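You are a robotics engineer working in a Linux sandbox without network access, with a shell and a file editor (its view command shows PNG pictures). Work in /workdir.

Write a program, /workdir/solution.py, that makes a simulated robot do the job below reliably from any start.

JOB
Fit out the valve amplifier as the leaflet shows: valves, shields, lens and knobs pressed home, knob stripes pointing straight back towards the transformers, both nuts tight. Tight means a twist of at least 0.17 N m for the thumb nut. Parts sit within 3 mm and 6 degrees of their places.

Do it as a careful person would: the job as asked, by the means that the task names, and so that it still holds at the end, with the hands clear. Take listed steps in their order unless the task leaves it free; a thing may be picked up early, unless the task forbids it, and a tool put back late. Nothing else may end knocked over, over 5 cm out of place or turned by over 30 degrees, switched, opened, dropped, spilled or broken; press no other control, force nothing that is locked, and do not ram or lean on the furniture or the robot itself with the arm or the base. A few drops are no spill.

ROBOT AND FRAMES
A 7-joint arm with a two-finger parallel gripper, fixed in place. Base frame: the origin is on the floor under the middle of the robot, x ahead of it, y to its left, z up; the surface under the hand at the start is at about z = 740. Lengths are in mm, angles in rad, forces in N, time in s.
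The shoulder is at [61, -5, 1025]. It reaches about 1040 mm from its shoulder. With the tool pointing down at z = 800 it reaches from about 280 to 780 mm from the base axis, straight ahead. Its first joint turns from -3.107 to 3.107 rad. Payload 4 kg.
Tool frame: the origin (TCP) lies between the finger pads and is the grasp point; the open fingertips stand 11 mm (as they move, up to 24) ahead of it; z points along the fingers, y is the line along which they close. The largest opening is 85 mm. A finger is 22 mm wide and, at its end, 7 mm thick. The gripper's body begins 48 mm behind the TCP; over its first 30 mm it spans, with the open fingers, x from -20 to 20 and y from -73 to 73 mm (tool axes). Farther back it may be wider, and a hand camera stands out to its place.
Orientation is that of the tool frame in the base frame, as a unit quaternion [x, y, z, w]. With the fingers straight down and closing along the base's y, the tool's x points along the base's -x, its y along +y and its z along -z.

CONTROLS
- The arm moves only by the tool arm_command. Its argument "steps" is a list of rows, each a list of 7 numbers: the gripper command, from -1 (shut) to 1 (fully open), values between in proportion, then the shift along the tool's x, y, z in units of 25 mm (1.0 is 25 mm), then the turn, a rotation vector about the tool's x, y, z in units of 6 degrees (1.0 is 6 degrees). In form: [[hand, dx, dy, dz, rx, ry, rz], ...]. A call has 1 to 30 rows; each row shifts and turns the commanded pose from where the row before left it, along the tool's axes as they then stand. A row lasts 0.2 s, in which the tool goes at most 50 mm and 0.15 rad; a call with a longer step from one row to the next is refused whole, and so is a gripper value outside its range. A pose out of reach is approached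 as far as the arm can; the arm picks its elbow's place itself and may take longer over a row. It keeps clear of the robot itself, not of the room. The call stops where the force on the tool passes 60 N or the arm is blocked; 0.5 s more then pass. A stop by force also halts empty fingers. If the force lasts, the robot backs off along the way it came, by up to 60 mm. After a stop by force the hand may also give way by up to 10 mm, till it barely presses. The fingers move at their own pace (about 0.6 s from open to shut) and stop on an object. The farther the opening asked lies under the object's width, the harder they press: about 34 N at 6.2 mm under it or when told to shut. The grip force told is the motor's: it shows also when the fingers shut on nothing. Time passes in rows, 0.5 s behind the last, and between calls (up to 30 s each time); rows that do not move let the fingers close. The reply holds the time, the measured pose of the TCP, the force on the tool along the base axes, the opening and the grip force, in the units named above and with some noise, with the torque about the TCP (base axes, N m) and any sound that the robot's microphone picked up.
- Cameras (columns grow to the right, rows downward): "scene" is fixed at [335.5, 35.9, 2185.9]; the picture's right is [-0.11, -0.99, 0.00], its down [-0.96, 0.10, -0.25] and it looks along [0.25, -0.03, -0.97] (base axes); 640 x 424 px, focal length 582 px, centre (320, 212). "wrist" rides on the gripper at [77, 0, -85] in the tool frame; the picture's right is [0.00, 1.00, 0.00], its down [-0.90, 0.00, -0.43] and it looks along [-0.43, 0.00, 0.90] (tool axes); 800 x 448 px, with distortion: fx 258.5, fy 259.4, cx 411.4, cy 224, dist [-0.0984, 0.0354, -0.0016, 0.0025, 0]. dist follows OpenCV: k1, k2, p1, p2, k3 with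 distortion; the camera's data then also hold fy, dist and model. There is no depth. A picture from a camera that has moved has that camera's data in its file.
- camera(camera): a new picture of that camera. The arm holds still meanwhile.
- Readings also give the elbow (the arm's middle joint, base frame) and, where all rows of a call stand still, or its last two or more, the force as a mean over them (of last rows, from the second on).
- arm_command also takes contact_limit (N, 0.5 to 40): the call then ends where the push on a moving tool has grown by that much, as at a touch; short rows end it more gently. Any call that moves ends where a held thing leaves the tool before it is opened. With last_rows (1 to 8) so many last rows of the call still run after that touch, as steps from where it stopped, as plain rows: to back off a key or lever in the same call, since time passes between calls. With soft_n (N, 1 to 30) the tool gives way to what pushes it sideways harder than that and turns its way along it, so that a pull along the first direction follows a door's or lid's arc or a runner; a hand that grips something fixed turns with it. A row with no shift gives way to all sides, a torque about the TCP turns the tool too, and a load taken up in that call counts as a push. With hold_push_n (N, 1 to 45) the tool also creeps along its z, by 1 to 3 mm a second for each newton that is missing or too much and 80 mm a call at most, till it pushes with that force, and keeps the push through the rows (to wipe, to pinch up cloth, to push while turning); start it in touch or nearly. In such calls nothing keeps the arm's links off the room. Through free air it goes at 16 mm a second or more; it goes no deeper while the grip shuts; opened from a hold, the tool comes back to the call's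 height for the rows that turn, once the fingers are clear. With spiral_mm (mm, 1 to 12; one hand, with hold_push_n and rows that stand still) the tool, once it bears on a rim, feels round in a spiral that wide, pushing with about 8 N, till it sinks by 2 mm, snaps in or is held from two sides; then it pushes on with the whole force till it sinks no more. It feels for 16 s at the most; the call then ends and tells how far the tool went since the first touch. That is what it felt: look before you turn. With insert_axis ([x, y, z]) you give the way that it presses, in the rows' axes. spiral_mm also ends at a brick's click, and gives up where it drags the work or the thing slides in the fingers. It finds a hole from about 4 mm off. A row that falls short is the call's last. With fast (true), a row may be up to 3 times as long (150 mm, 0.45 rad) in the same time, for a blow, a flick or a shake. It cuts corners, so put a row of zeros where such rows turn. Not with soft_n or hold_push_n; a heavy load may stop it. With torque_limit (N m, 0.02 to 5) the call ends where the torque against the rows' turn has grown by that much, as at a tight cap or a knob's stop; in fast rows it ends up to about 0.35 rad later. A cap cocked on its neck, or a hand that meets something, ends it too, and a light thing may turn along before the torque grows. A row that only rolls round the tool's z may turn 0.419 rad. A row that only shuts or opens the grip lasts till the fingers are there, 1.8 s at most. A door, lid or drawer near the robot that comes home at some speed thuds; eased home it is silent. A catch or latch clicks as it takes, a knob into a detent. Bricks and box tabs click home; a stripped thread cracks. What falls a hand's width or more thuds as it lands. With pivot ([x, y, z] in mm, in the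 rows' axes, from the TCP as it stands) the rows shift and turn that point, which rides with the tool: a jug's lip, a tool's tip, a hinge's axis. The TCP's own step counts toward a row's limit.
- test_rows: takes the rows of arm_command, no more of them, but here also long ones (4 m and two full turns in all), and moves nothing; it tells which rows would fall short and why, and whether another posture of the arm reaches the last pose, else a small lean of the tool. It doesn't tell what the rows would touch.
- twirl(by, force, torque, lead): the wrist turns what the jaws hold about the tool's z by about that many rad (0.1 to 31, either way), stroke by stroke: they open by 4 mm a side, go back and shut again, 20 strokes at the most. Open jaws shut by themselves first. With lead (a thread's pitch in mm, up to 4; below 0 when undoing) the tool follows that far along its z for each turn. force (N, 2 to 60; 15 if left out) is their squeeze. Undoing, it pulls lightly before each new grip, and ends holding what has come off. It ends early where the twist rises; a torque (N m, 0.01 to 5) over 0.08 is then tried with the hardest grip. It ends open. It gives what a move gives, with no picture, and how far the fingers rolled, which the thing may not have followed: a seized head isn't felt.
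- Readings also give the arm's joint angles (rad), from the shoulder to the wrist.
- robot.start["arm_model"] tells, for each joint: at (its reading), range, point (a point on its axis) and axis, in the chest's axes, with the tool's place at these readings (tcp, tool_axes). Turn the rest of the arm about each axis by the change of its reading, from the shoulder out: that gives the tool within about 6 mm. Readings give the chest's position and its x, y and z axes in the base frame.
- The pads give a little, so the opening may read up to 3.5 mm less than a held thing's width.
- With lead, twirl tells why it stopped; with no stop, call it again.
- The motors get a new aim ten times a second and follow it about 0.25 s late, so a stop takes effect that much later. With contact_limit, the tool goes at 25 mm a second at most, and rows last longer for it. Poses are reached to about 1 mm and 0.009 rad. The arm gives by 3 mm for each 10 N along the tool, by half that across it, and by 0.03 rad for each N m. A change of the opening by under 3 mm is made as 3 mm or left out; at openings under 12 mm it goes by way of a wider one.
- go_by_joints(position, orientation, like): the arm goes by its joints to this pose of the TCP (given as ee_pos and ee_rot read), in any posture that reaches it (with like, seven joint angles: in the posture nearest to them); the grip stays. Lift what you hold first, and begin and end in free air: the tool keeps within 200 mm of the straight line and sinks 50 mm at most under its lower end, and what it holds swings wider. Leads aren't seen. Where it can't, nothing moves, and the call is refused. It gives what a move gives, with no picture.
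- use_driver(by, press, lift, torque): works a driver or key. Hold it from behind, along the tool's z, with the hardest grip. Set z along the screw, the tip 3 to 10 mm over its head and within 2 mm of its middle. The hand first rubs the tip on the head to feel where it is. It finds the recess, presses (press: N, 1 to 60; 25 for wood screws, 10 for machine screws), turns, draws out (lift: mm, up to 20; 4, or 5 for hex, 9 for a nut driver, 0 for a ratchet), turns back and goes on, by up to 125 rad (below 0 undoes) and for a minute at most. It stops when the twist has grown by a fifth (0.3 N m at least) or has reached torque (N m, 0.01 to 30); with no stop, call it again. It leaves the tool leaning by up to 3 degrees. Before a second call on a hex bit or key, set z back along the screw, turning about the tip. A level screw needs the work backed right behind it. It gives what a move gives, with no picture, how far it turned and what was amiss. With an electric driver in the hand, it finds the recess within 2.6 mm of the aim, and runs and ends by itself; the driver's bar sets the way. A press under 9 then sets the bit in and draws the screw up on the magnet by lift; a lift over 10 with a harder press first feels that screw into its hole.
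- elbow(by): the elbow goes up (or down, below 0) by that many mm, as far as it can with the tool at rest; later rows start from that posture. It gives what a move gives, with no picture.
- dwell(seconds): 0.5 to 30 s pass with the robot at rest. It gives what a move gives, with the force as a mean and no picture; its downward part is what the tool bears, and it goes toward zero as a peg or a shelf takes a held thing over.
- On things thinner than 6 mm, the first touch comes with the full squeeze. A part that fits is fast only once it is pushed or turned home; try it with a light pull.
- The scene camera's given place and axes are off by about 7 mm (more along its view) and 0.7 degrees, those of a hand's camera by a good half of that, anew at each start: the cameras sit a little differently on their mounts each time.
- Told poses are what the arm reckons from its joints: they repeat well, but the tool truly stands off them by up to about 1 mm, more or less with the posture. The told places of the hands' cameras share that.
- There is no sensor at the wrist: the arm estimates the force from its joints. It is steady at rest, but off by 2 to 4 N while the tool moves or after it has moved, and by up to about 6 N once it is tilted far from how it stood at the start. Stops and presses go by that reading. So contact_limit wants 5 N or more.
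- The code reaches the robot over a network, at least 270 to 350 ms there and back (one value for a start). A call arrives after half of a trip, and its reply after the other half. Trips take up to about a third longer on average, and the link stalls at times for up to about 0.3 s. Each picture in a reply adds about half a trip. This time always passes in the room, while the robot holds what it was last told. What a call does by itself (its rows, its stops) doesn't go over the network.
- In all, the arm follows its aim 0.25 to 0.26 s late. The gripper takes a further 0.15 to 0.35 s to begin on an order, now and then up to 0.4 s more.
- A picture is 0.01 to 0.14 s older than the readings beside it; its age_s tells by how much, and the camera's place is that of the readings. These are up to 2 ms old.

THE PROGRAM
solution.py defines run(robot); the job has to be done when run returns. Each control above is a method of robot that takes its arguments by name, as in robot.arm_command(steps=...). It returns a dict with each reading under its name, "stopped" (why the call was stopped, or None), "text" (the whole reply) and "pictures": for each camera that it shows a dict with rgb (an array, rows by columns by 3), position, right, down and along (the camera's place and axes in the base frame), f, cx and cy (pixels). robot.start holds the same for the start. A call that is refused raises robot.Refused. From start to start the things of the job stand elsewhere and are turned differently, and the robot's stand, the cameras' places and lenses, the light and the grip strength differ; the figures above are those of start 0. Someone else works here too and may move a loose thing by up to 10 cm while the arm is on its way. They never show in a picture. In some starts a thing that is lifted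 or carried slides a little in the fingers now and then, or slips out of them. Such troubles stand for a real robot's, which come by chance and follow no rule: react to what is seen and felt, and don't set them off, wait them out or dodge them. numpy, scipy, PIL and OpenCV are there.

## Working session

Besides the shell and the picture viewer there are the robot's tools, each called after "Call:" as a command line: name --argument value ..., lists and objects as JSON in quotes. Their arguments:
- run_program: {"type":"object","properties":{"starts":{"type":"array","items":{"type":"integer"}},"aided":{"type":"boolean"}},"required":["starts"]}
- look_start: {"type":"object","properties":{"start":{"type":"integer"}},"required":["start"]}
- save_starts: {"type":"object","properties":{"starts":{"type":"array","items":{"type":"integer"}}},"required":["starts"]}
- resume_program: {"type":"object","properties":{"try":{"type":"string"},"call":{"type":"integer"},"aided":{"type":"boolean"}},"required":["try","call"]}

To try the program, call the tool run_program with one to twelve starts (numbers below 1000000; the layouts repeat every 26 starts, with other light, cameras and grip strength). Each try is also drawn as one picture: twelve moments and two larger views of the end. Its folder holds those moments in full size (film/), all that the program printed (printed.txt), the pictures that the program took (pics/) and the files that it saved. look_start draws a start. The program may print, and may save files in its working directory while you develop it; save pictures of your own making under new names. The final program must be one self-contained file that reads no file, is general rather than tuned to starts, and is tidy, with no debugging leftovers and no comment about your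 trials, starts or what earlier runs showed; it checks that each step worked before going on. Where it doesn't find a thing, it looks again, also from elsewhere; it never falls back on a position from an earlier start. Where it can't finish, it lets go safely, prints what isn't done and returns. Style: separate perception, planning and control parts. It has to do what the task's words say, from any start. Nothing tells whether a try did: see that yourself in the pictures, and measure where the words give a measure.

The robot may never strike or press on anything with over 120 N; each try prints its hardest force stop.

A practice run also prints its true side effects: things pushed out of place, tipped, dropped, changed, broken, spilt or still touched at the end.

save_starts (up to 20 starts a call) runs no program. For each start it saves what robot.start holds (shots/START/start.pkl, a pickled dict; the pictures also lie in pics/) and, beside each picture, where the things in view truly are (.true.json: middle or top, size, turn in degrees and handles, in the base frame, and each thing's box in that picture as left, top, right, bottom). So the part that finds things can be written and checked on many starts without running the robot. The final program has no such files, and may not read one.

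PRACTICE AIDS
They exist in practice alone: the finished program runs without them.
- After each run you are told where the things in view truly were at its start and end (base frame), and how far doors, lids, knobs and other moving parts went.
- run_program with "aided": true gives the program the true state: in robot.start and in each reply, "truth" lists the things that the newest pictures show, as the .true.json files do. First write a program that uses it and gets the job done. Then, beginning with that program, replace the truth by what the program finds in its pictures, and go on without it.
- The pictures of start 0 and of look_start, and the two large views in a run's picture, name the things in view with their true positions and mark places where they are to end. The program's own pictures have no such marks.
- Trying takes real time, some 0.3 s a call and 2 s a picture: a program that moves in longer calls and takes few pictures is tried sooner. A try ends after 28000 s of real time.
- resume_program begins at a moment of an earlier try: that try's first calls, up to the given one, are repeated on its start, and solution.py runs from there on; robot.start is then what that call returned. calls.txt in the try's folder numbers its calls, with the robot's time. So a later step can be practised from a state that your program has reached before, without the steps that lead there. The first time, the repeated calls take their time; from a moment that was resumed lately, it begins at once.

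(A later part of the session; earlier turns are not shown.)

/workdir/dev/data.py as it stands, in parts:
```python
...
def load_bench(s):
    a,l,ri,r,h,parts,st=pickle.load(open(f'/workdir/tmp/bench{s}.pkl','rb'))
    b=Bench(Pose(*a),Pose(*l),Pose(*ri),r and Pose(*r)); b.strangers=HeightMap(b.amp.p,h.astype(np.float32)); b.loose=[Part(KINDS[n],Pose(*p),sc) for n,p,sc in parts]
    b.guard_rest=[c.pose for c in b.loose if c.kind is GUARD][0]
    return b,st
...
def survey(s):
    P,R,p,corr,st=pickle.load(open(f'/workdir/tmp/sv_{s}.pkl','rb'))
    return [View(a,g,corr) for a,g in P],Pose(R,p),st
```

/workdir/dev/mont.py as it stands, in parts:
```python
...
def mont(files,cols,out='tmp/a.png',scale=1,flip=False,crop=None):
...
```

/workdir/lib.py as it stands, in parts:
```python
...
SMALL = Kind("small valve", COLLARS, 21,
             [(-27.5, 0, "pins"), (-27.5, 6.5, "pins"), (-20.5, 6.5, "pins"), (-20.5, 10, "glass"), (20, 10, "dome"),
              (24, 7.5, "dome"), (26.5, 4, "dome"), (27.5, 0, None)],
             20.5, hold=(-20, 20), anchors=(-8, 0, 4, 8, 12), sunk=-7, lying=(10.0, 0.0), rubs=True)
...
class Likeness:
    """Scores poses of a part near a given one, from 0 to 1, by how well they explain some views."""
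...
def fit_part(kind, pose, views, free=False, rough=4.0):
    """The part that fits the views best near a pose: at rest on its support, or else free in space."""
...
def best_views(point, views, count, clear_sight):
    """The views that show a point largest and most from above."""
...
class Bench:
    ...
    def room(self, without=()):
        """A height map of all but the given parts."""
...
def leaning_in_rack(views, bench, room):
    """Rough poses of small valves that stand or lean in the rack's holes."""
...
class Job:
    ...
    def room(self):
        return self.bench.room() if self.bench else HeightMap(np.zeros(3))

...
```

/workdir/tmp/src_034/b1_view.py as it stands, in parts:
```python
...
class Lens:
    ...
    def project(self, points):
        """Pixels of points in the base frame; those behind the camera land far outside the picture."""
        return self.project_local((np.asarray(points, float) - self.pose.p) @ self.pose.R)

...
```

```bash
cd /workdir; export OMP_NUM_THREADS=1; cat > tmp/s17.py <<'E'
import sys; sys.path.insert(0,'.')
from dev.data import *
b,st=load_bench(23); V,amp,_=survey(23)
p=max(b.loose,key=lambda p:p.pose.p[0]); room=b.room(without=[p])
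vs=best_views(p.pose.p,V,4,room.clear_sight); print(len(vs),[v.lens.pose.p.round() for v in vs])
ims=[]
for v in vs:
    im=np.ascontiguousarray(v.rgb[...,::-1]); u=v.lens.project(p.pose.p[None])[0].astype(int); cv2.circle(im,tuple(map(int,u)),16,(0,255,0),1); ims.append(im)
mont(ims,2)
b.loose.remove(p); b.loose=[q for q in b.loose if q.kind is not SMALL]
for pose in leaning_in_rack(V,b,b.room()):
    f=fit_part(SMALL,pose,best_views(pose.p,V,4,room.clear_sight),free=True); print(f.pose.p.round(),f.score)
E
python tmp/s17.py; sed -n 1,182p src/b1_view.py
```

```text
0 []

# ======================================================================================
# Perception
# ======================================================================================


class Lens:
    """A camera's place and optics. The correction of its mounting is a shift and a turn in its own axes."""

    def __init__(self, picture, correction):
        told = Pose(axes_from(picture["along"], np.array(picture["right"])), picture["position"])
        self.error = Pose(Rotation.from_rotvec(correction[3:]).as_matrix(), correction[:3])
        self.pose = told @ self.error
        self.focal = np.array([picture["f"], picture.get("fy", picture["f"])])
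        self.centre = np.array([picture["cx"], picture["cy"]]) - 0.5
        self.distortion = np.array(picture.get("dist", np.zeros(5)), float)

    def project(self, points):
        """Pixels of points in the base frame; those behind the camera land far outside the picture."""
        return self.project_local((np.asarray(points, float) - self.pose.p) @ self.pose.R)

    def project_local(self, local):
        depth = np.maximum(local[..., 2], 1e-3)
        x, y = np.clip(local[..., 0] / depth, -4, 4), np.clip(local[..., 1] / depth, -4, 4)
        k1, k2, p1, p2 = self.distortion[:4]
        r2 = x * x + y * y
        radial = 1 + r2 * (k1 + k2 * r2)
        bent = np.stack([x * radial + 2 * p1 * x * y + p2 * (r2 + 2 * x * x),
                         y * radial + 2 * p2 * x * y + p1 * (r2 + 2 * y * y)], -1)
        return bent * self.focal + self.centre


def sample(image, pixels, outside=0.0):
    """Image values at an array of (column, row) positions with two leading dimensions."""
    pixels = np.asarray(pixels, np.float32)
    return cv2.remap(image, pixels[..., 0], pixels[..., 1], cv2.INTER_LINEAR, borderValue=(outside,) * 3)


def plane_grid(frame, half_x, half_y, step):
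    """Points on a frame's xy plane: rows run along its y, columns along its x."""
    x, y = (np.arange(-round(half / step), round(half / step) + 1) * step for half in (half_x, half_y))
    return frame.p + x[None, :, None] * frame.R[:, 0] + y[:, None, None] * frame.R[:, 1]


def fill_hull(mask, pixels, value):
    cv2.fillConvexPoly(mask, cv2.convexHull(np.clip(pixels, -3000, 3000).round().astype(np.int32)), value)


COLOURS = ["wood", "black", "glass", "dome", "pins", "steel", "hollow", "orange", "red", "brass"]


def ramp(value, zero, one):
    return np.clip((value - zero) / (one - zero), 0, 1)


def colour_fits(light, redness, yellowness):
    """How well tones fit each of COLOURS, from 0 to 1. Wood is at zero in all three."""
    grey = ramp(yellowness, -0.05, -0.17) * ramp(redness, 0.15, 0.05)
    dull = ramp(yellowness, 0.45, 0.3) * ramp(redness, 0.3, 0.2)
    dark = ramp(light, -0.4, -0.8) * dull
    dim = ramp(light, -0.15, -0.4) * dull
    glare = ramp(light, 0.15, 0.35) * ramp(redness, -0.05, -0.13) * ramp(yellowness, -0.22, -0.08)
    wood = ramp(np.abs(yellowness), 0.18, 0.1) * ramp(np.abs(redness), 0.13, 0.07) * ramp(light, -0.75, -0.4)
    return [wood,
            np.maximum(dark, 0.5 * grey),
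            np.maximum(grey * ramp(light, 0.3, -0.3).clip(0.5), 0.6 * dim) * ramp(light, -1.2, -0.85),
            ramp(light, -0.3, -0.65) * dull,
            np.maximum(grey, 0.5 * dim),
            np.maximum(grey, 0.4 * dim) * ramp(light, -0.7, -0.45),
            np.maximum(dark, 0.5 * np.maximum(grey, dim)),
            ramp(redness, 0.12, 0.3) * ramp(redness, 0.85, 0.65) * ramp(yellowness, -0.2, 0),
            ramp(redness, 0.3, 0.7),
            np.maximum(ramp(yellowness, 0.15, 0.45) * ramp(redness, 0.38, 0.24), glare)]


class View:
    """A picture of the hand camera, with the parts of it that the hand does not hide."""

    def __init__(self, picture, opening, correction):
        self.picture, self.opening = picture, opening
        self.rgb = picture["rgb"]
        self.correct(correction)

    def correct(self, correction):
        self.lens = Lens(self.picture, correction)
        to_camera = (CAMERA_ON_HAND @ self.lens.error).inverse()
        fingers = [loft_points(piece, 20) * side for piece in finger_pieces(self.opening)
                   for side in ([1, 1, 1], [1, -1, 1])]
        hidden = np.zeros(self.rgb.shape[:2], np.uint8)
        for points in fingers + [loft_points(piece, 20) for piece in HAND_PIECES]:
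            fill_hull(hidden, self.lens.project_local(to_camera(points)), 1)
        margin = 9 if np.any(correction) else 35
        self.clear = 1 - cv2.dilate(hidden, np.ones((margin, margin), np.uint8)).astype(np.float32)

    def tones(self):
        """Per pixel: brightness, red over green and green over blue, as logarithms, each against the wood nearby."""
        red, green, blue = cv2.split(np.log(cv2.GaussianBlur(self.rgb.astype(np.float32), (0, 0), 0.5) + 8))
        tones = cv2.merge([(red + 2 * green + blue) / 4, red - green, green - blue])
        coarse = tones[2::4, 2::4]
        wood = (self.clear[2::4, 2::4] > 0) & np.all((coarse > [3.8, 0.13, 0.28]) & (coarse < [6, 0.45, 0.7]), axis=2)
        typical = np.array([4.7, 0.26, 0.46])
        if wood.sum() > 200:
            wood &= coarse[..., 2] > np.percentile(coarse[wood, 2], 92) - 0.17      # the wall is greyer
            typical = np.median(coarse[wood], axis=0)
        weight = (wood & np.all(np.abs(coarse - typical) < [1, 0.07, 0.14], axis=2)).astype(np.float32)
        nearby = ((cv2.GaussianBlur(coarse * weight[..., None], (0, 0), 10) + 0.01 * typical)
                  / (cv2.GaussianBlur(weight, (0, 0), 10) + 0.01)[..., None])
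        return tones - cv2.resize(nearby.astype(np.float32), tones.shape[1::-1])

    def colours(self):
        """One layer for each of COLOURS, stacked row-wise: how well each pixel fits it, from 0 to 255."""
        return (np.vstack(colour_fits(*cv2.split(self.tones()))) * 255).astype(np.uint8)

    def bare(self):
        """Where the picture shows plain wood; a pale thing in the shade is a little darker and greyer."""
        light, _, yellowness = cv2.split(cv2.blur(self.tones(), (3, 3)))
        wood = (self.colours[:len(self.rgb)] > 128) & (np.maximum(light, yellowness) > -0.05)
        return cv2.erode(wood.astype(np.uint8), np.ones((3, 3)))

    def colour_at(self, points, layers):
        """How well the points fit the given layers of COLOURS, from 0 to 1."""
        pixels = self.lens.project(points)
        rows = len(self.rgb)
        pixels[..., 1] = np.clip(pixels[..., 1], 0, rows - 1) + rows * layers
        return sample(self.colours, pixels) / np.float32(255)

    def cover(self, mask, points, value):
        """Paints the outline of a convex thing, given by points on it, into a mask of the picture."""
        ahead = unit(points - self.lens.pose.p) @ self.lens.pose.axis > 0.35
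        if np.count_nonzero(ahead) > 2:
            fill_hull(mask, self.lens.project(points[ahead]), value)

    def flatten(self, image, points):
        """An image's values at a grid of points, and where these are in clear view."""
        pixels = self.lens.project(points)
        return sample(image.astype(np.float32), pixels), sample(self.clear, pixels) > 0.99


# ---- The amplifier and the camera's mounting ----


def deck_print(x, y):
    """The brightness of the amplifier's deck at these points, seen from above, and where it counts."""
    def within(places, radius):
        return np.min([np.hypot(x - a, y - b) for a, b in places], axis=0) < radius

    shade = np.where(np.abs(y) < 111, np.where(np.abs(x) < 148, 1.0, np.where(np.abs(x) < 162, 0.15, 0.5)), 0.5)
    shade[within(RINGS, 21) & ~within(RINGS, 16.8)] = 0.1
    shade[within(COLLARS, 12) | within(DIALS + [LAMP], 4)] = 0.5
    for a, b in TRANSFORMERS:
        shade[(np.abs(x - a) < 39) & (np.abs(y - b) < 25)] = 0.1
    return shade, (np.abs(x) < 170) & (np.abs(y + 10) < 115)


def best_match(image, template, mask=None):
    """The best correlation, and its (x, y) offset from the image's middle in pixels."""
    scores = np.nan_to_num(cv2.matchTemplate(image, template, cv2.TM_CCOEFF_NORMED, mask=mask), posinf=0, neginf=0)
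    _, score, _, (u, v) = cv2.minMaxLoc(scores)
    if not (0 < u < scores.shape[1] - 1 and 0 < v < scores.shape[0] - 1):
        return 0.0, np.zeros(2)
    peak = [at + 0.5 * (before - after) / min(before + after - 2 * score, -1e-9)
            for at, (before, _, after) in ((u, scores[v, u - 1:u + 2]), (v, scores[v - 1:v + 2, u]))]
    return score, np.array(peak) - (np.array(scores.shape[::-1]) - 1) / 2


def slide_and_turn(image, frame, step, drawing, half, yaws):
    """Matches a drawing, which gives a shade and a mask for points, to an image taken over a frame's plane.

    Gives the best correlation and the drawing's pose there.
    """
    best = 0.0, frame
    for yaw in yaws:
        x, y, _ = plane_grid(Pose(turn(Z, -yaw), np.zeros(3)), half, half, step).transpose(2, 0, 1)
        shade, mask = (layer.astype(np.float32) for layer in drawing(x, y))
        score, offset = best_match(image.astype(np.float32), cv2.GaussianBlur(shade, (0, 0), 0.8), mask)
        if score > best[0]:
            best = score, frame @ Pose(turn(Z, yaw), np.append(offset * step, 0))
    return best

Traceback (most recent call last):
  File "/workdir/tmp/s17.py", line 9, in <module>
    mont(ims,2)
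    ~~~~^^^^^^^
  File "/workdir/dev/mont.py", line 11, in mont
    h=max(i.shape[0] for i in ims); w=max(i.shape[1] for i in ims)
ValueError: max() iterable argument is empty
```

View /workdir/tmp/a.png

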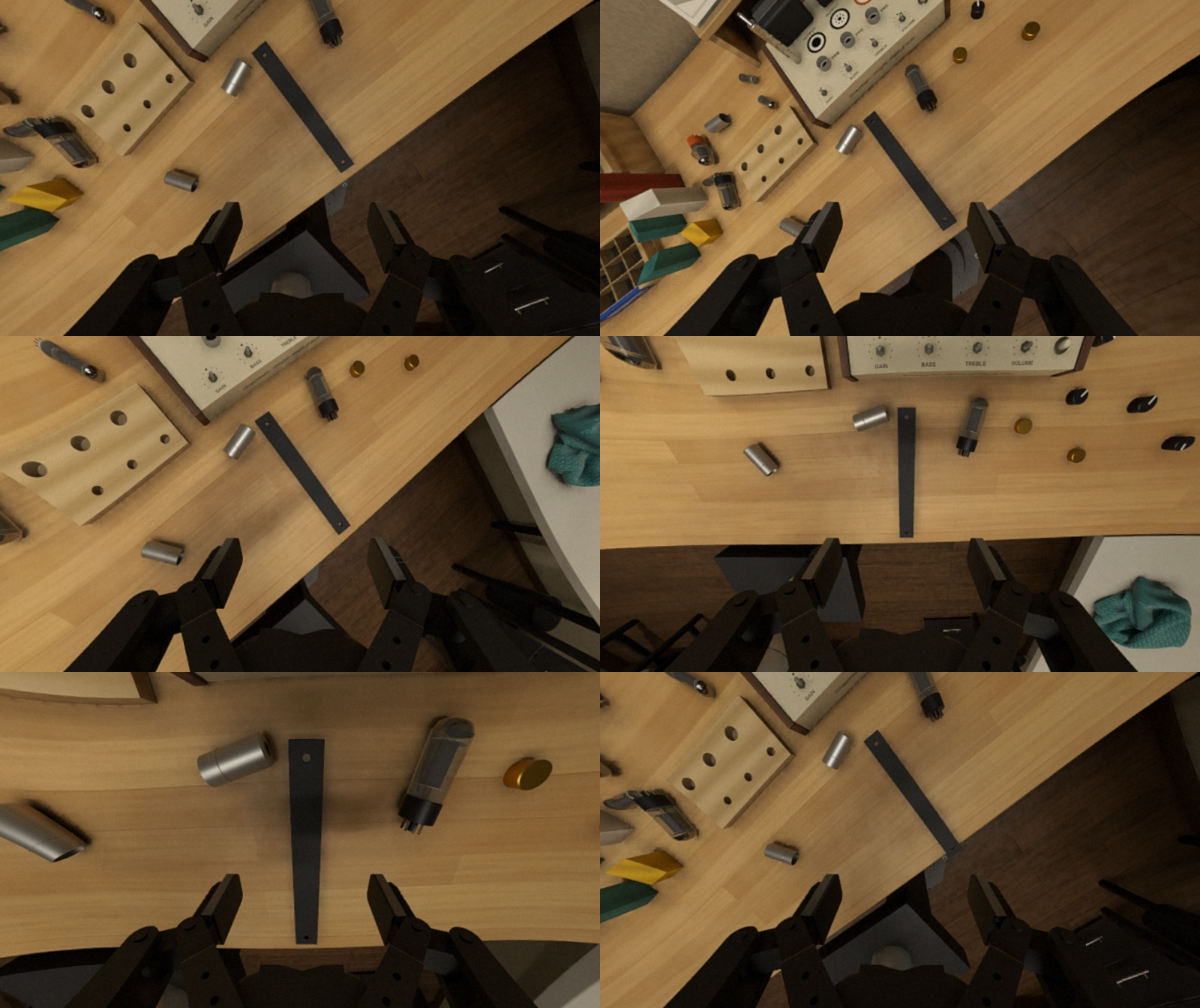

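```bash
cd /workdir; export OMP_NUM_THREADS=1; python - <<'E'
def sub(f,a,b):
    s=open(f).read(); assert s.count(a)==1,(f,a,s.count(a)); open(f,'w').write(s.replace(a,b))
sub('tmp/s17.py',"vs=best_views(p.pose.p,V,4,room.clear_sight);","vs=best_views(p.pose.p,V,4,lambda *a:True); print([Likeness(SMALL,p.pose,[v])([p.pose]) for v in vs]);")
E
python tmp/s17.py; cat dev/logs.py
```

```text
[array([0.07]), array([0.09]), array([0.09])]
3 [array([ 722.,    6., 1075.]), array([ 607.,   43., 1056.]), array([ 627.,  -33., 1043.])]
[741. 248. 772.] 0.6496335987949405
import pickle, cv2, numpy as np, glob, json
def load(d,pics=True):
    out=[]; f=open(f'{d}/log.pkl','rb')
    while True:
        try: out.append(pickle.load(f))
        except (EOFError,pickle.UnpicklingError): break
    if pics:
        files={c:sorted(glob.glob(f'{d}/pics/*_{c}.png'),key=lambda f:int(f.split('/')[-1].split('_')[0])) for c in('wrist','scene')}
        for n,name,args,r in out:
            if isinstance(r,dict) and r.get('pictures'):
                for c,p in r['pictures'].items():
                    p['file']=files[c].pop(0); p['rgb']=cv2.imread(p['file'])[:,:,::-1].copy()
    return out
def shots(d):
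    """wrist pictures with the gap at the time, and the merged truth"""
    L=load(d); out=[]; T=[]; gap=85
    for n,name,a,r in L:
        if not isinstance(r,dict): continue
        gap=r.get('finger_gap',gap)
        if r.get('pictures') and n: out.append((r['pictures']['wrist'],gap))
        for t in r.get('truth') or []:
            if not any(u['name']==t['name'] and np.abs(np.subtract(u['centre'],t['centre'])).max()<3 for u in T): T.append(t)
    return out,T,L[0][3]
```

View /workdir/tmp/a.png

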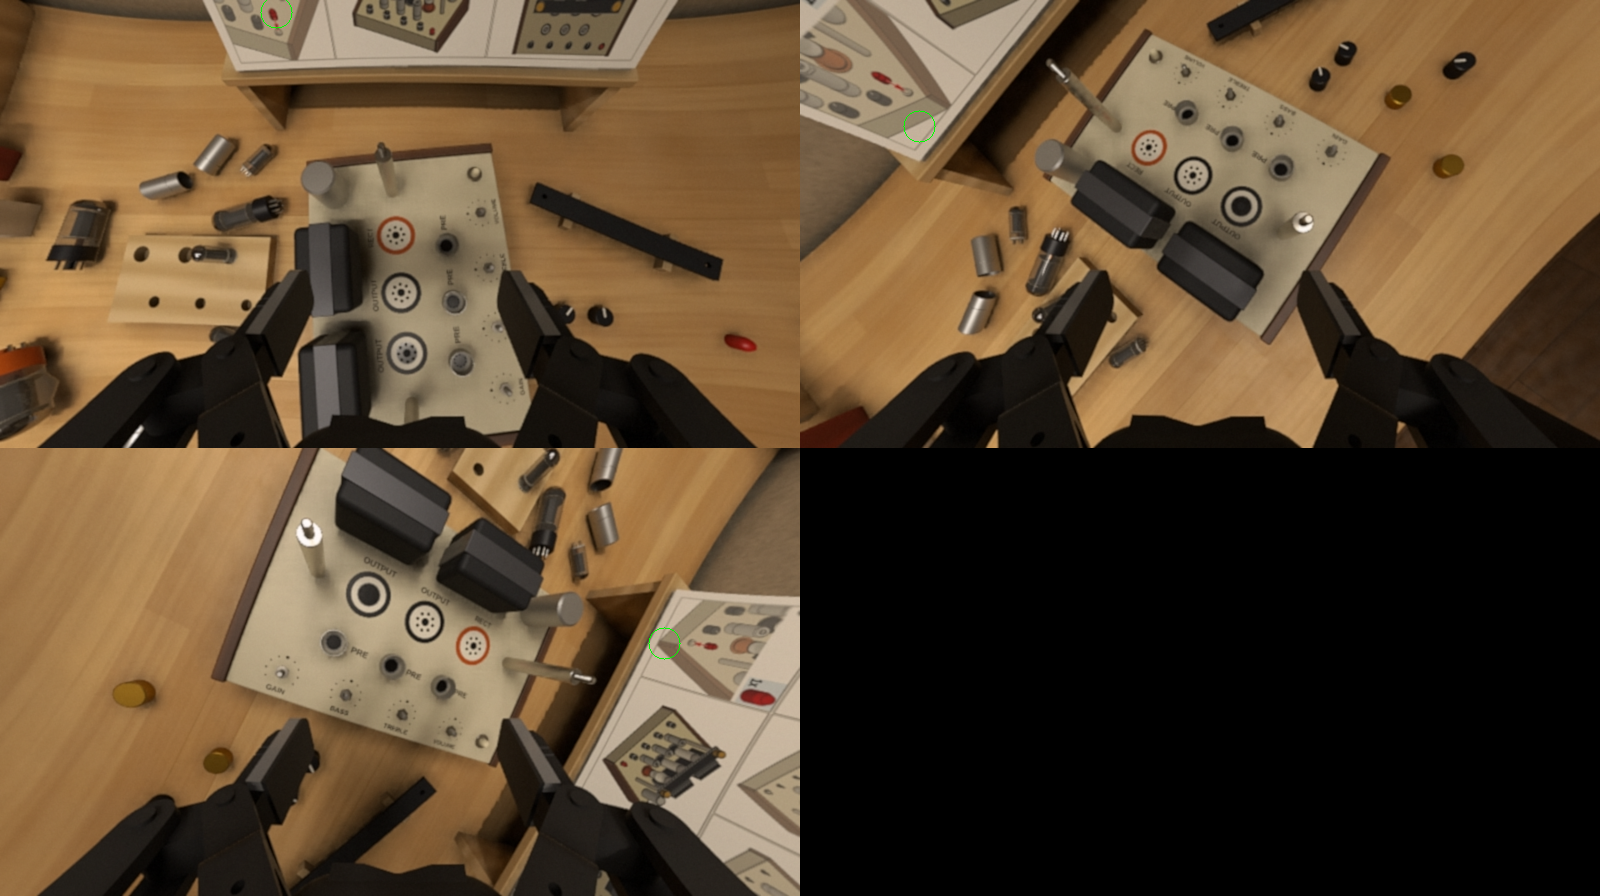

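```bash
cd /workdir; wc -l src/*
```

```text
    87 src/a1_base.py
    77 src/a2_things.py
   122 src/a3_parts.py
   268 src/b1_view.py
   232 src/b2_parts.py
   252 src/b3_room.py
    88 src/c1_kin.py
   164 src/c2_plan.py
   309 src/c3_planner.py
    72 src/c4_looks.py
   118 src/d_control.py
   448 src/e_job.py
  2237 total
```

```bash
cd /workdir; cat src/a1_base.py src/a2_things.py src/a3_parts.py
```

```text
"""Fits out the valve amplifier: valves, shields, guard, nuts, knobs and lens.

The file has five parts: descriptions of the things, perception, planning, control and the job.
Lengths are in mm and forces in N; angles are in rad unless a name or a comment says degrees.
"""
import functools
import itertools
import math
from dataclasses import dataclass, field, replace

import cv2
import numpy as np
from scipy.optimize import least_squares
from scipy.spatial.transform import Rotation

# ======================================================================================
# Geometry and descriptions of the things
# ======================================================================================

X, Y, Z = np.eye(3)


def unit(v):
    v = np.asarray(v, float)
    return v / np.maximum(np.linalg.norm(v, axis=-1, keepdims=True), 1e-12)


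def heading(angle):
    return np.array([math.cos(angle), math.sin(angle), 0.0])


def bearing(v):
    return math.atan2(v[1], v[0])


def wrap(angle):
    return (angle + math.pi) % math.tau - math.pi


def turn(axis, angle):
    """Rotation matrices about one axis; the angle may be an array."""
    x, y, z = axis
    cross = np.array([[0, -z, y], [z, 0, -x], [-y, x, 0]])
    angle = np.asarray(angle, float)[..., None, None]
    return np.eye(3) + np.sin(angle) * cross + (1 - np.cos(angle)) * (cross @ cross)


def axes_from(z, x):
    """The frame with this z axis whose x axis is nearest to the given one."""
    z = unit(z)
    x = unit(x - np.dot(x, z) * z)
    return np.column_stack([x, np.cross(z, x), z])


def angle_between(a, b):
    return math.acos(np.clip(np.dot(unit(a), unit(b)), -1, 1))


class Pose:
    """A rigid placement: rotation matrix R and position p."""

    def __init__(self, R, p):
        self.R, self.p = np.asarray(R, float), np.asarray(p, float)

    def __matmul__(self, other):
        return Pose(self.R @ other.R, self.R @ other.p + self.p)

    def __call__(self, points):
        return np.asarray(points, float) @ self.R.T + self.p

    def inverse(self):
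        return Pose(self.R.T, -self.R.T @ self.p)

    def shifted(self, by):
        return Pose(self.R, self.p + by)

    def at_height(self, z):
        return Pose(self.R, [*self.p[:2], z])

    def turned(self, rotation_vector, about):
        R = Rotation.from_rotvec(rotation_vector).as_matrix()
        return Pose(R @ self.R, about + R @ (self.p - about))

    @property
    def axis(self):
        return self.R[:, 2]


# ---- The hand, in the tool frame ----

FULL_OPENING = 85.0
PAD_WIDTH, PAD_LENGTH = 22.0, 37.5
CAMERA_ON_HAND = Pose(axes_from([-0.43, 0, 0.9027], Y), [77, 0, -85])


def fingertip(opening):
    """How far the fingertips stand ahead of the TCP; they swing forward as they shut."""
    return 24 - 57.15 * (0.995 - math.sqrt(1 - ((opening / 2 - 5.6) / 57.15) ** 2))


def finger_pieces(opening):
    """One finger as lofts between rectangles (z, x from, x to, y from, y to); the pad comes first."""
    y, z = opening / 2, fingertip(opening)
    crank = -62 - 0.27 * opening
    return [((z, -11, 11, y, y + 7), (z - PAD_LENGTH, -11, 11, y, y + 7)),
            ((z - 6, -7.5, 7.5, y + 7, y + 13), (z - 38, -7.5, 7.5, y + 7, y + 13)),
            ((z - 36, -14, 14, y, y + 14), (z - 46, -19, 19, y, y + 30)),
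            ((z - 46, -14, 14, y + 17, y + 31), (crank + 3, -14, 14, 52, 68)),
            ((z - 46, -19, 19, y, y + 14), (-77, -19, 19, 6, 20))]


HAND_PIECES = [((-48, -20, 20, -22, 22), (-75, -30, 30, -42, 42)),
               ((-66, -14, 14, -68, 68), (-93, -14, 14, -68, 68)),
               ((-75, -30, 30, -42, 42), (-100, -38, 38, -42, 42))]
WRIST_PIECES = [((-100, -38, 38, -36, 36), (-310, -45, 45, -43, 43)),
                ((-83, -55, -35, -17, 17), (-118, -55, -35, -17, 17)),
                ((-82, 66, 90, -14, 14), (-110, 66, 99, -14, 14)),
                ((-105, 45, 85, -14, 14), (-128, 37, 70, -14, 14)),
                ((-143, 37, 78, -46, 46), (-167, 37, 78, -46, 46))]


def loft_points(piece, spacing=1000.0):
    """Points on the surface of a loft; with a wide spacing, just its corners."""
    front, back = np.array(piece, float)
    sizes = abs(front[0] - back[0]), max(front[2] - front[1], back[2] - back[1]), front[4] - front[3]
    grid = np.array(list(itertools.product(*(np.linspace(0, 1, math.ceil(s / spacing) + 1) for s in sizes))))
    t, u, v = grid[np.any((grid == 0) | (grid == 1), axis=1)].T
    z, x0, x1, y0, y1 = (front + np.outer(t, back - front)).T
    return np.column_stack([x0 + u * (x1 - x0), y0 + v * (y1 - y0), z])


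def both_sides(points):
    return np.vstack([points, points * [1, -1, 1]])


# ---- The amplifier: origin in the middle of its deck, x to the right, y to the back ----

TABLE_Z = 740.0
DECK_HEIGHT = 52.0
RINGS = [(-62, 12), (0, 12), (62, 12)]
COLLARS = [(-75, -42), (-15, -42), (45, -42)]
DIALS = [(-108, -85), (-46, -85), (16, -85), (78, -85)]
POSTS = [(-112, 12), (112, 12)]
LAMP = (124, -85)
TRANSFORMERS = [(-70, 77), (30, 77)]
DECK_BLOCKS = [(TRANSFORMERS, 41, 26, 67), ([(113, 76)], 16, 16, 61), (POSTS, 6, 6, 94), (POSTS, 3, 3, 110),
               (COLLARS, 12, 12, 12), (DIALS + [LAMP], 4, 4, 13)]      # places, half sizes and height


# ---- The valve rack: origin in the middle of its top ----

RACK_SIZE = (200.0, 110.0, 18.0)
RACK_HOLES = [(x, 30, 10.5) for x in (-77.5, -15.5, 46.5)] + [(x, -30, 7) for x in (-46.5, 15.5, 77.5)]


# ---- The riser: origin over the front of its legs, in the middle of its top, y to the back ----

RISER_Z = 850.0
RISER_HALF_WIDTH, RISER_OVERHANG = 226.0, 6.0
RISER_OPENING = (204.0, 17.0)       # the half width between its legs, and how far under its top that begins
LEAFLET_SIZE = (420.0, 148.0, 262.0)        # it leans back on the riser
BENCH_HALF_WIDTH, BENCH_DEPTH = 680.0, 545.0        # the stretch of table before the riser
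WALL_DEPTH = 200.0


# ---- The parts: each has its origin in its middle and its z axis towards its top ----


@dataclass(frozen=True, eq=False)
class Kind:
    name: str
    places: list            # where on the deck the parts of this kind belong
    seat: float             # height of a fitted part's middle over the deck
    profile: list           # (height, radius, colour up to the next entry), from the bottom up
    width: float            # between the pads
    hold: tuple             # the stretch of the body that the pads may touch
    anchors: tuple          # points of that stretch to aim the fingers at
    sunk: float             # when it is fitted, there is no room for fingers below this height
    lying: tuple = None     # if it rests on its side: height of its middle and rise of its axis
    rise: float = 22.0      # how far over its seat it is well clear of all that stands there
    rim: float = 12.0       # how far over its seat it stands if it just misses
    play: float = 1.8       # the spacing of tries that are sure to hit its hole or stud
    tries: int = 12
    rubs: bool = False      # whether it may be rubbed round on a rim without harm
    yaws: tuple = tuple(np.radians(np.arange(0, 360, 15)))      # how it may be turned when fitted

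    @property
    def foot(self):
        return self.profile[0][0]

    @property
    def top(self):
        return self.profile[-1][0]

    @property
    def radius(self):
        return max(r for _, r, _ in self.profile)

    @property
    def core(self):
        """Half the length of the line that the part surrounds by about its radius."""
        return max((GUARD_HALF_LENGTH if self is GUARD else self.top) - self.radius, 0)

    @property
    def long(self):
        return self.hold[1] - self.hold[0] > 20 or bool(self.lying)


OUTPUT = Kind("output valve", RINGS[:2], 37,
              [(-47.5, 0, "pins"), (-47.5, 9, "pins"), (-37, 9, "black"), (-37, 16, "black"), (-15.5, 16, "black"),
               (-15.5, 15, "glass"), (36, 15, "dome"), (42, 12, "dome"), (46, 7, "dome"), (47.5, 0, None)],
              31.0, hold=(-14, 36), anchors=(-4, 4, 12, 20, 28), sunk=-30, lying=(15.4, -0.02))
RECTIFIER = Kind("rectifier valve", RINGS[2:], 39,
                 [(-49.5, 0, "pins"), (-49.5, 9, "pins"), (-38.5, 9, "orange"), (-38.5, 15, "orange"),
                  (-15, 15, "glass"), (-6, 15.5, "glass"), (12, 19, "glass"), (33, 14, "glass"), (39, 14, "dome"),
                  (46, 9.5, "dome"), (49.5, 0, None)],
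                 38.5, hold=(5, 19), anchors=(8, 12, 16), sunk=-30, lying=(18.0, 0.087))
SMALL = Kind("small valve", COLLARS, 21,
             [(-27.5, 0, "pins"), (-27.5, 6.5, "pins"), (-20.5, 6.5, "pins"), (-20.5, 10, "glass"), (20, 10, "dome"),
              (24, 7.5, "dome"), (26.5, 4, "dome"), (27.5, 0, None)],
             20.5, hold=(-20, 20), anchors=(-8, 0, 4, 8, 12), sunk=-7, lying=(10.0, 0.0), rubs=True)
SHIELD = Kind("valve shield", COLLARS, 27, [(-27, 0, "hollow"), (-27, 14, "steel"), (27, 14, "steel"), (27, 0, None)],
              28.5, hold=(-27, 27), anchors=(-20, -12, -4, 4, 12, 20), sunk=-13, lying=(14.0, 0.0), rise=59,
              play=1.2, tries=25)
GUARD = Kind("valve guard", [(0, 12)], 97, [(-3, 15, "black"), (3, 15, None)],
             30.0, hold=(-100, 100), anchors=(-88, -45, -31, -14, 0, 14, 31, 45, 88), sunk=-20, rise=26, rim=16,
             tries=25, yaws=(0, math.pi))
NUT = Kind("thumb nut", POSTS, 107, [(-7, 0, "brass"), (-7, 12.5, "brass"), (7, 12.5, "brass"), (7, 0, None)],
           24.7, hold=(-7, 7), anchors=(-4, 0, 4), sunk=-7, tries=25)
KNOB = Kind("knob", DIALS, 11, [(-8.5, 0, "black"), (-8.5, 11.3, "black"), (8.5, 11.3, "black"), (8.5, 0, None)],
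            22.4, hold=(-8.5, 8.5), anchors=(-4, 0, 4), sunk=-9, rubs=True, yaws=(math.pi / 2,))
LENS = Kind("lamp lens", [LAMP], 10, [(-8, 0, "red"), (-8, 8.5, "red"), (2, 8.5, "red"), (6, 6, "red"), (8, 0, None)],
            16.5, hold=(-8, 3), anchors=(-5, -2, 1), sunk=-8, rubs=True)
LEAFLET_ORDER = [OUTPUT, RECTIFIER, SMALL, SHIELD, GUARD, NUT, KNOB, LENS]
GUARD_HALF_LENGTH, GUARD_REST_HEIGHT = 127.0, 14.0
GUARD_REST_BLOCKS = [(-70, 0, 8, 26, 14), (70, 0, 8, 26, 14), (0, 0, 70, 8, 5)]     # place, half sizes and height


def resting_pose(kind, x, y, yaw):
    """A part's pose at rest on the table. The yaw is that of its top if it lies, else that of its x axis."""
    if kind.lying:
        height, rise = kind.lying
        return Pose(turn(Z, yaw) @ turn(Y, math.pi / 2 - rise), [x, y, TABLE_Z + height])
    return Pose(turn(Z, yaw), [x, y, TABLE_Z - kind.foot])


@dataclass(eq=False)
class Part:
    kind: Kind
    pose: Pose
    score: float = 0.0

    @property
    def spine(self):
        return self.pose.R[:, 0] if self.kind is GUARD else self.pose.axis

    @property
    def flat(self):
        """True if the part lies so low that only the very fingertips can take it."""
        return self.pose.p[2] < TABLE_Z + 4

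    def points(self, spacing):
        return self.pose(surface(self.kind, spacing)[0])


@functools.cache
def surface(kind, spacing=1.5):
    """Points all over a part, with their outward normals, the areas they stand for and their colours."""
    if kind is GUARD:
        points = loft_points([(z, -GUARD_HALF_LENGTH, GUARD_HALF_LENGTH, -15, 15) for z in (-3, 3)], spacing)
        normals = unit(np.trunc(points / [GUARD_HALF_LENGTH, 15, 3]))
        return points, normals, np.full(len(points), spacing ** 2), np.full(len(points), "black")
    rows, colours = [], []
    for (s0, r0, colour), (s1, r1, _) in itertools.pairwise(kind.profile):
        length = math.hypot(s1 - s0, r1 - r0)
        rings = math.ceil(length / spacing)
        for t in (np.arange(rings) + 0.5) / rings:
            s, r = s0 + t * (s1 - s0), r0 + t * (r1 - r0)
            count = math.ceil(math.tau * r / spacing)
            for a in (np.arange(count) + len(rows) * 0.38) * math.tau / count:
                rows.append([*(r * heading(a) + s * Z), *((s1 - s0) * heading(a) + (r0 - r1) * Z) / length,
                             math.tau * r / count * length / rings])
            colours += [colour] * count
    rows = np.array(rows)
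    return rows[:, :3], rows[:, 3:6], rows[:, 6], np.array(colours)
```

```bash
cd /workdir; cat src/b2_parts.py
```

```text
# ---- The loose parts ----

LIKELY, SURE = 0.45, 0.7        # the least scores at which a part counts as seen: on bare table, and among strangers


def appearance(kind, pose, eye, spacing=1.5):
    """What a part shows to a camera at eye: points in its own frame, their layers of COLOURS and their shares.

    The points are those of its near side, and a band of bare wood round its outline.
    """
    points, normals, areas, colours = surface(kind, spacing)
    eye = pose.inverse()(eye)
    weights = areas * np.sum(normals * unit(eye - points), axis=1) * np.where(colours == "pins", 0.5, 1)
    front = weights > 0
    screen = axes_from(eye, unit([0.3, 0.9, 0.1]))
    depth = np.linalg.norm(eye)
    flat = points @ screen
    corners = cv2.convexHull((flat[:, :2] * depth / (depth - flat[:, 2:])).astype(np.float32))[:, 0]
    corners = np.vstack([corners, corners[:1]])
    along = np.append(0, np.cumsum(np.linalg.norm(np.diff(corners, axis=0), axis=1)))
    stops = np.arange(0, along[-1], spacing)
    outline = np.column_stack([np.interp(stops, along, corners[:, i]) for i in range(2)])
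    outward = unit(np.roll(outline, -1, 0) - np.roll(outline, 1, 0))[:, ::-1] * [1, -1]
    band = np.vstack([outline + outward * gap for gap in (1.2, 2.7, 4.2)]) @ screen[:, :2].T
    layers = [COLOURS.index(colour) for colour in colours[front]] + [0] * len(band)
    shares = np.zeros((len(layers), 2))
    shares[:-len(band), 0], shares[-len(band):, 1] = weights[front] / weights[front].sum(), 1 / len(band)
    return np.vstack([points[front], band]), np.array(layers), shares


def agreement(fits, shares):
    """One score from 0 to 1 out of the colour fits of a part's body and of the band round it."""
    body, band = (fits @ shares).T
    return body * (0.2 + 0.8 * band)


class Likeness:
    """Scores poses of a part near a given one, from 0 to 1, by how well they explain some views."""

    def __init__(self, kind, pose, views):
        self.looks = []
        for view in views:
            points, layers, shares = appearance(kind, pose, view.lens.pose.p, 2.0 if kind.radius > 14 else 1.3)
            seen = sample(view.clear, view.lens.project(pose(points))[None])[0] > 0.99
            if shares[seen].sum(axis=0).min() > 0.4:
                self.looks.append((view, points[seen], layers[seen], shares[seen] / shares[seen].sum(axis=0)))

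    def __call__(self, poses):
        scores = [agreement(view.colour_at(np.stack([pose(points) for pose in poses]), layers), shares)
                  for view, points, layers, shares in self.looks]
        return np.mean(scores, axis=0) if scores else np.zeros(len(poses))


def climb(score, pose, shifts, turns, steps):
    """Improves a pose by shifts along some directions and turns about some axes (given in rad per mm)."""
    moves = [(shift, np.zeros(3)) for shift in shifts] + [(np.zeros(3), axis) for axis in turns]
    moves = np.array(moves).reshape(-1, 6)
    for step in steps:
        trials = [pose.turned(move[3:], pose.p).shifted(move[:3]) for move in np.vstack([moves, -moves]) * step]
        here, *others = score([pose] + trials)
        ahead, behind = np.reshape(others, (2, -1))
        amounts = np.clip(0.5 * (ahead - behind) / np.maximum(2 * here - ahead - behind, 1e-4), -1, 1)
        move = amounts * step @ moves
        pose = pose.turned(move[3:], pose.p).shifted(move[:3])
    return pose


def fit_part(kind, pose, views, free=False, rough=4.0):
    """The part that fits the views best near a pose: at rest on its support, or else free in space."""
    lever = GUARD_HALF_LENGTH / 2 if kind is GUARD else max(kind.top * 0.7, 15)
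    along = unit(pose.axis * [1, 1, 0]) if kind.lying and not free else unit(pose.R[:, 0] * [1, 1, 0])
    shifts, turns = [along, np.cross(Z, along)], [Z / lever] if kind.lying or kind is GUARD else []
    if free:
        shifts, turns = list(pose.R.T), list(pose.R.T[:3 if kind is GUARD else 2] / lever)
    elif kind.long:
        runs = rough * np.arange(-7, 8)
        scores = Likeness(kind, pose, views)([pose.shifted(run * along) for run in runs])
        pose = pose.shifted(runs[np.argmax(scores - np.abs(runs) / 1000)] * along)
    for steps in ((rough, rough, rough * 0.6, 2), (1.5, 1.0, 1.0)):
        likeness = Likeness(kind, pose, views)
        pose = climb(likeness, pose, shifts, turns, steps)
    return Part(kind, pose, likeness([pose])[0])


def best_views(point, views, count, clear_sight):
    """The views that show a point largest and most from above."""
    def quality(view):
        ray = view.lens.pose.p - point
        return unit(ray)[2] ** 2 / np.linalg.norm(ray)

    rim = point + 25 * np.array([[X, -X, Y, -Y]])
    usable = (view for view in sorted(views, key=quality, reverse=True)
              if sample(view.clear, view.lens.project(rim)).min() > 0.99 and clear_sight(point, view.lens.pose.p))
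    return list(itertools.islice(usable, count))


def mosaic(views, points, images, screens=()):
    """The views' images blended over a grid of points, each where it is seen most from above.

    Screens are point sets whose hulls may block the sight.
    """
    total, weights = 0.0, 1e-9
    for view in views:
        pixels, clear = view.lens.project(points), view.clear.copy()
        for screen in screens:
            view.cover(clear, screen, 0)
        ray = view.lens.pose.p - points
        distance = np.linalg.norm(ray, axis=-1)
        weight = (sample(clear, pixels) > 0.99) * (ray[..., 2] / distance) ** 16 * (300 / distance) ** 2
        weight = weight.astype(np.float32)
        total += weight * np.array([sample(image, pixels) for image in images(view)])
        weights = weights + weight
    return total / weights


def propose(views, kinds, centre, half, screens, allowed, step=2.5):
    """Rough parts of these kinds that seem to rest at allowed points in a square round a centre."""
    grid = plane_grid(Pose(np.eye(3), [*centre[:2], TABLE_Z + 14]), half, half, step)
    layers = mosaic(views, grid.astype(np.float32), lambda view: np.split(view.colours, len(COLOURS)), screens) / 255
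    solid = (cv2.blur(layers[1:].max(axis=0), (3, 3)) > 0.45).astype(np.uint8)
    solid &= 1 - cv2.morphologyEx(solid, cv2.MORPH_OPEN, np.ones((round(90 / step),) * 2, np.uint8))
    seeds = np.flatnonzero(solid & allowed(grid))
    places = grid.reshape(-1, 3)[seeds]
    for kind in kinds:
        yaws = degrees_range(172.5, 15) if kind.lying else degrees_range(88.5, 3) if kind is GUARD else [0.0]
        scores = []
        for yaw in yaws:
            pose = resting_pose(kind, 0, 0, yaw)
            points, layer, shares = appearance(kind, pose, pose.p + 1e4 * Z, 7.0 if kind is GUARD else 4.0)
            x, y = np.round(pose(points)[:, :2] / step).astype(int).T
            offsets = (layer * len(grid) + y) * len(grid) + x
            scores.append(np.concatenate([agreement(layers.take(some[:, None] + offsets, mode="clip"), shares)
                                          for some in np.array_split(seeds, 16)]))
        best, which = np.max(scores, axis=0), np.argmax(scores, axis=0)
        for _ in range(len(kind.places) + 4):
            if not len(best) or best.max() < 0.35:
                break
            i = best.argmax()
            yield Part(kind, resting_pose(kind, *places[i, :2], yaws[which[i]]))
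            best[np.linalg.norm(places - places[i], axis=1) < (100 if kind is GUARD else 0.4 * kind.top + 10)] = 0


def end_over_end(pose):
    return pose @ Pose(turn(Y, math.pi), np.zeros(3))


def open_end_evidence(shield, views):
    """Above zero if a shield's seam and its dark mouth are at the end taken as the open one."""
    evidence, heights = 0.0, np.arange(-15, 15.1, 0.5)
    for view in views:
        eye, brightness = view.lens.pose.p, view.tones()[..., 0]
        towards = axes_from(shield.axis, eye - shield.p)
        arc = 14 * turn(Z, np.linspace(-0.8, 0.8, 15))[..., 0] @ towards.T
        light, clear = view.flatten(brightness, shield.p + arc[:, None] + np.outer(heights, shield.axis))
        if clear.all():
            line = light.mean(axis=0)
            dip = (line[:-8] + line[8:]) / 2 - line[4:-4]
            evidence += dip[np.abs(heights[4:-4] + 10) < 2].max() - dip[np.abs(heights[4:-4] - 10) < 2].max()
            end = np.sign((eye - shield.p) @ shield.axis)
            face = shield(Z * end * SHIELD.top + 8 * turn(Z, degrees_range(170, 20))[..., 0])
            facing = unit(eye - face.mean(axis=0)) @ shield.axis * end
            darkness = -0.75 - np.median(view.flatten(brightness, face[None])[0])
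            evidence -= 0.15 * end * np.clip(darkness, -0.3 * ramp(facing, 0.35, 0.55), 0.4 * ramp(facing, 0.1, 0.25))
    return evidence


def stripe_pose(knob, view, spread=174):
    """A knob's pose with its x axis along the stripe on its top, which is sought within so many degrees; or None."""
    def stripe(x, y):
        return ramp(np.abs(y), 1.5, 0.9) * ramp(x, -0.3, 0.3), (np.hypot(x, y) < 9.7) & (np.abs(y) < 5.5) & (x > -5)

    top = knob.shifted(knob.axis * KNOB.top)
    for half, yaws in ((15, degrees_range(spread, 6)), (11.5, degrees_range(6, 0.5))):
        blue, _ = view.flatten(view.rgb[..., 2], plane_grid(top, half, half, 0.25))
        score, top = slide_and_turn(blue, top, 0.25, stripe, 10, yaws)
    return Pose(top.R, knob.p) if score > 0.6 else None


def come_to_rest(part, supports):
    """A part's pose once it has sunk down where it is: flat on the table, or borne by what is under it."""
    kind = part.kind
    pose = resting_pose(kind, *part.pose.p[:2], bearing(part.spine if kind.lying else part.pose.R[:, 0]))

    def depths(pose):
        points = Part(kind, pose).points(2.0)
        return supports.at(points) - points[:, 2]

    if np.count_nonzero(depths(pose) > 3) < 10:
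        return pose
    across = unit(np.cross(Z, part.spine if kind.long else part.pose.R[:, 0]))
    tipped = [pose.turned(across * angle, pose.p) for angle in degrees_range(28 * kind.long, 0.5)]
    return min((pose.shifted(depths(pose).max() * Z) for pose in tipped), key=lambda pose: pose.p[2])


def examine_guard(pose, views, first_pose):
    """Fits the guard: on its rest if it is where it first lay, else at the likeliest height and slope."""
    def fit(height, slope):
        flat = resting_pose(GUARD, *pose.p[:2], bearing(pose.R[:, 0]))
        return fit_part(GUARD, flat @ Pose(turn(Y, slope), height * Z), views)

    on_rest = fit(GUARD_REST_HEIGHT, 0)
    if not first_pose or np.linalg.norm(np.abs(first_pose.inverse()(on_rest.pose(100 * X))) - 100 * X) < 10:
        return on_rest
    return max(on_rest, fit(0, 0), fit(5, 0), fit(9, 0.07), fit(9, -0.07), key=lambda part: part.score)


def examine_resting(kind, pose, views, supports):
    """Fits a resting part, and settles which way round it lies and what bears it."""
    part = fit_part(kind, pose, views)
    for _ in range(2):
        pose = come_to_rest(part, supports)
        if abs(pose.p[2] - part.pose.p[2]) > 1 or angle_between(pose.axis, part.pose.axis) > 0.03:
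            part = fit_part(kind, pose, views)
    if kind is SMALL:
        part = max(part, fit_part(kind, end_over_end(part.pose), views), key=lambda part: part.score)
    if kind is SHIELD and open_end_evidence(part.pose, views) < -0.005:
        part = fit_part(kind, end_over_end(part.pose), views, rough=1.5)
    if kind is KNOB and views:
        nearest = min(views, key=lambda view: np.linalg.norm(view.lens.pose.p - pose.p))
        part.pose = stripe_pose(part.pose, nearest) or part.pose
    return part


def overlap(a, b):
    """True if one part's core runs through the other."""
    def core(part):
        return part.pose.p + np.outer(np.linspace(-1, 1, 24) * part.kind.core, part.spine)

    apart = np.linalg.norm(core(a)[:, None] - core(b), axis=2).min()
    return apart < 0.7 * (a.kind.radius + b.kind.radius)
```

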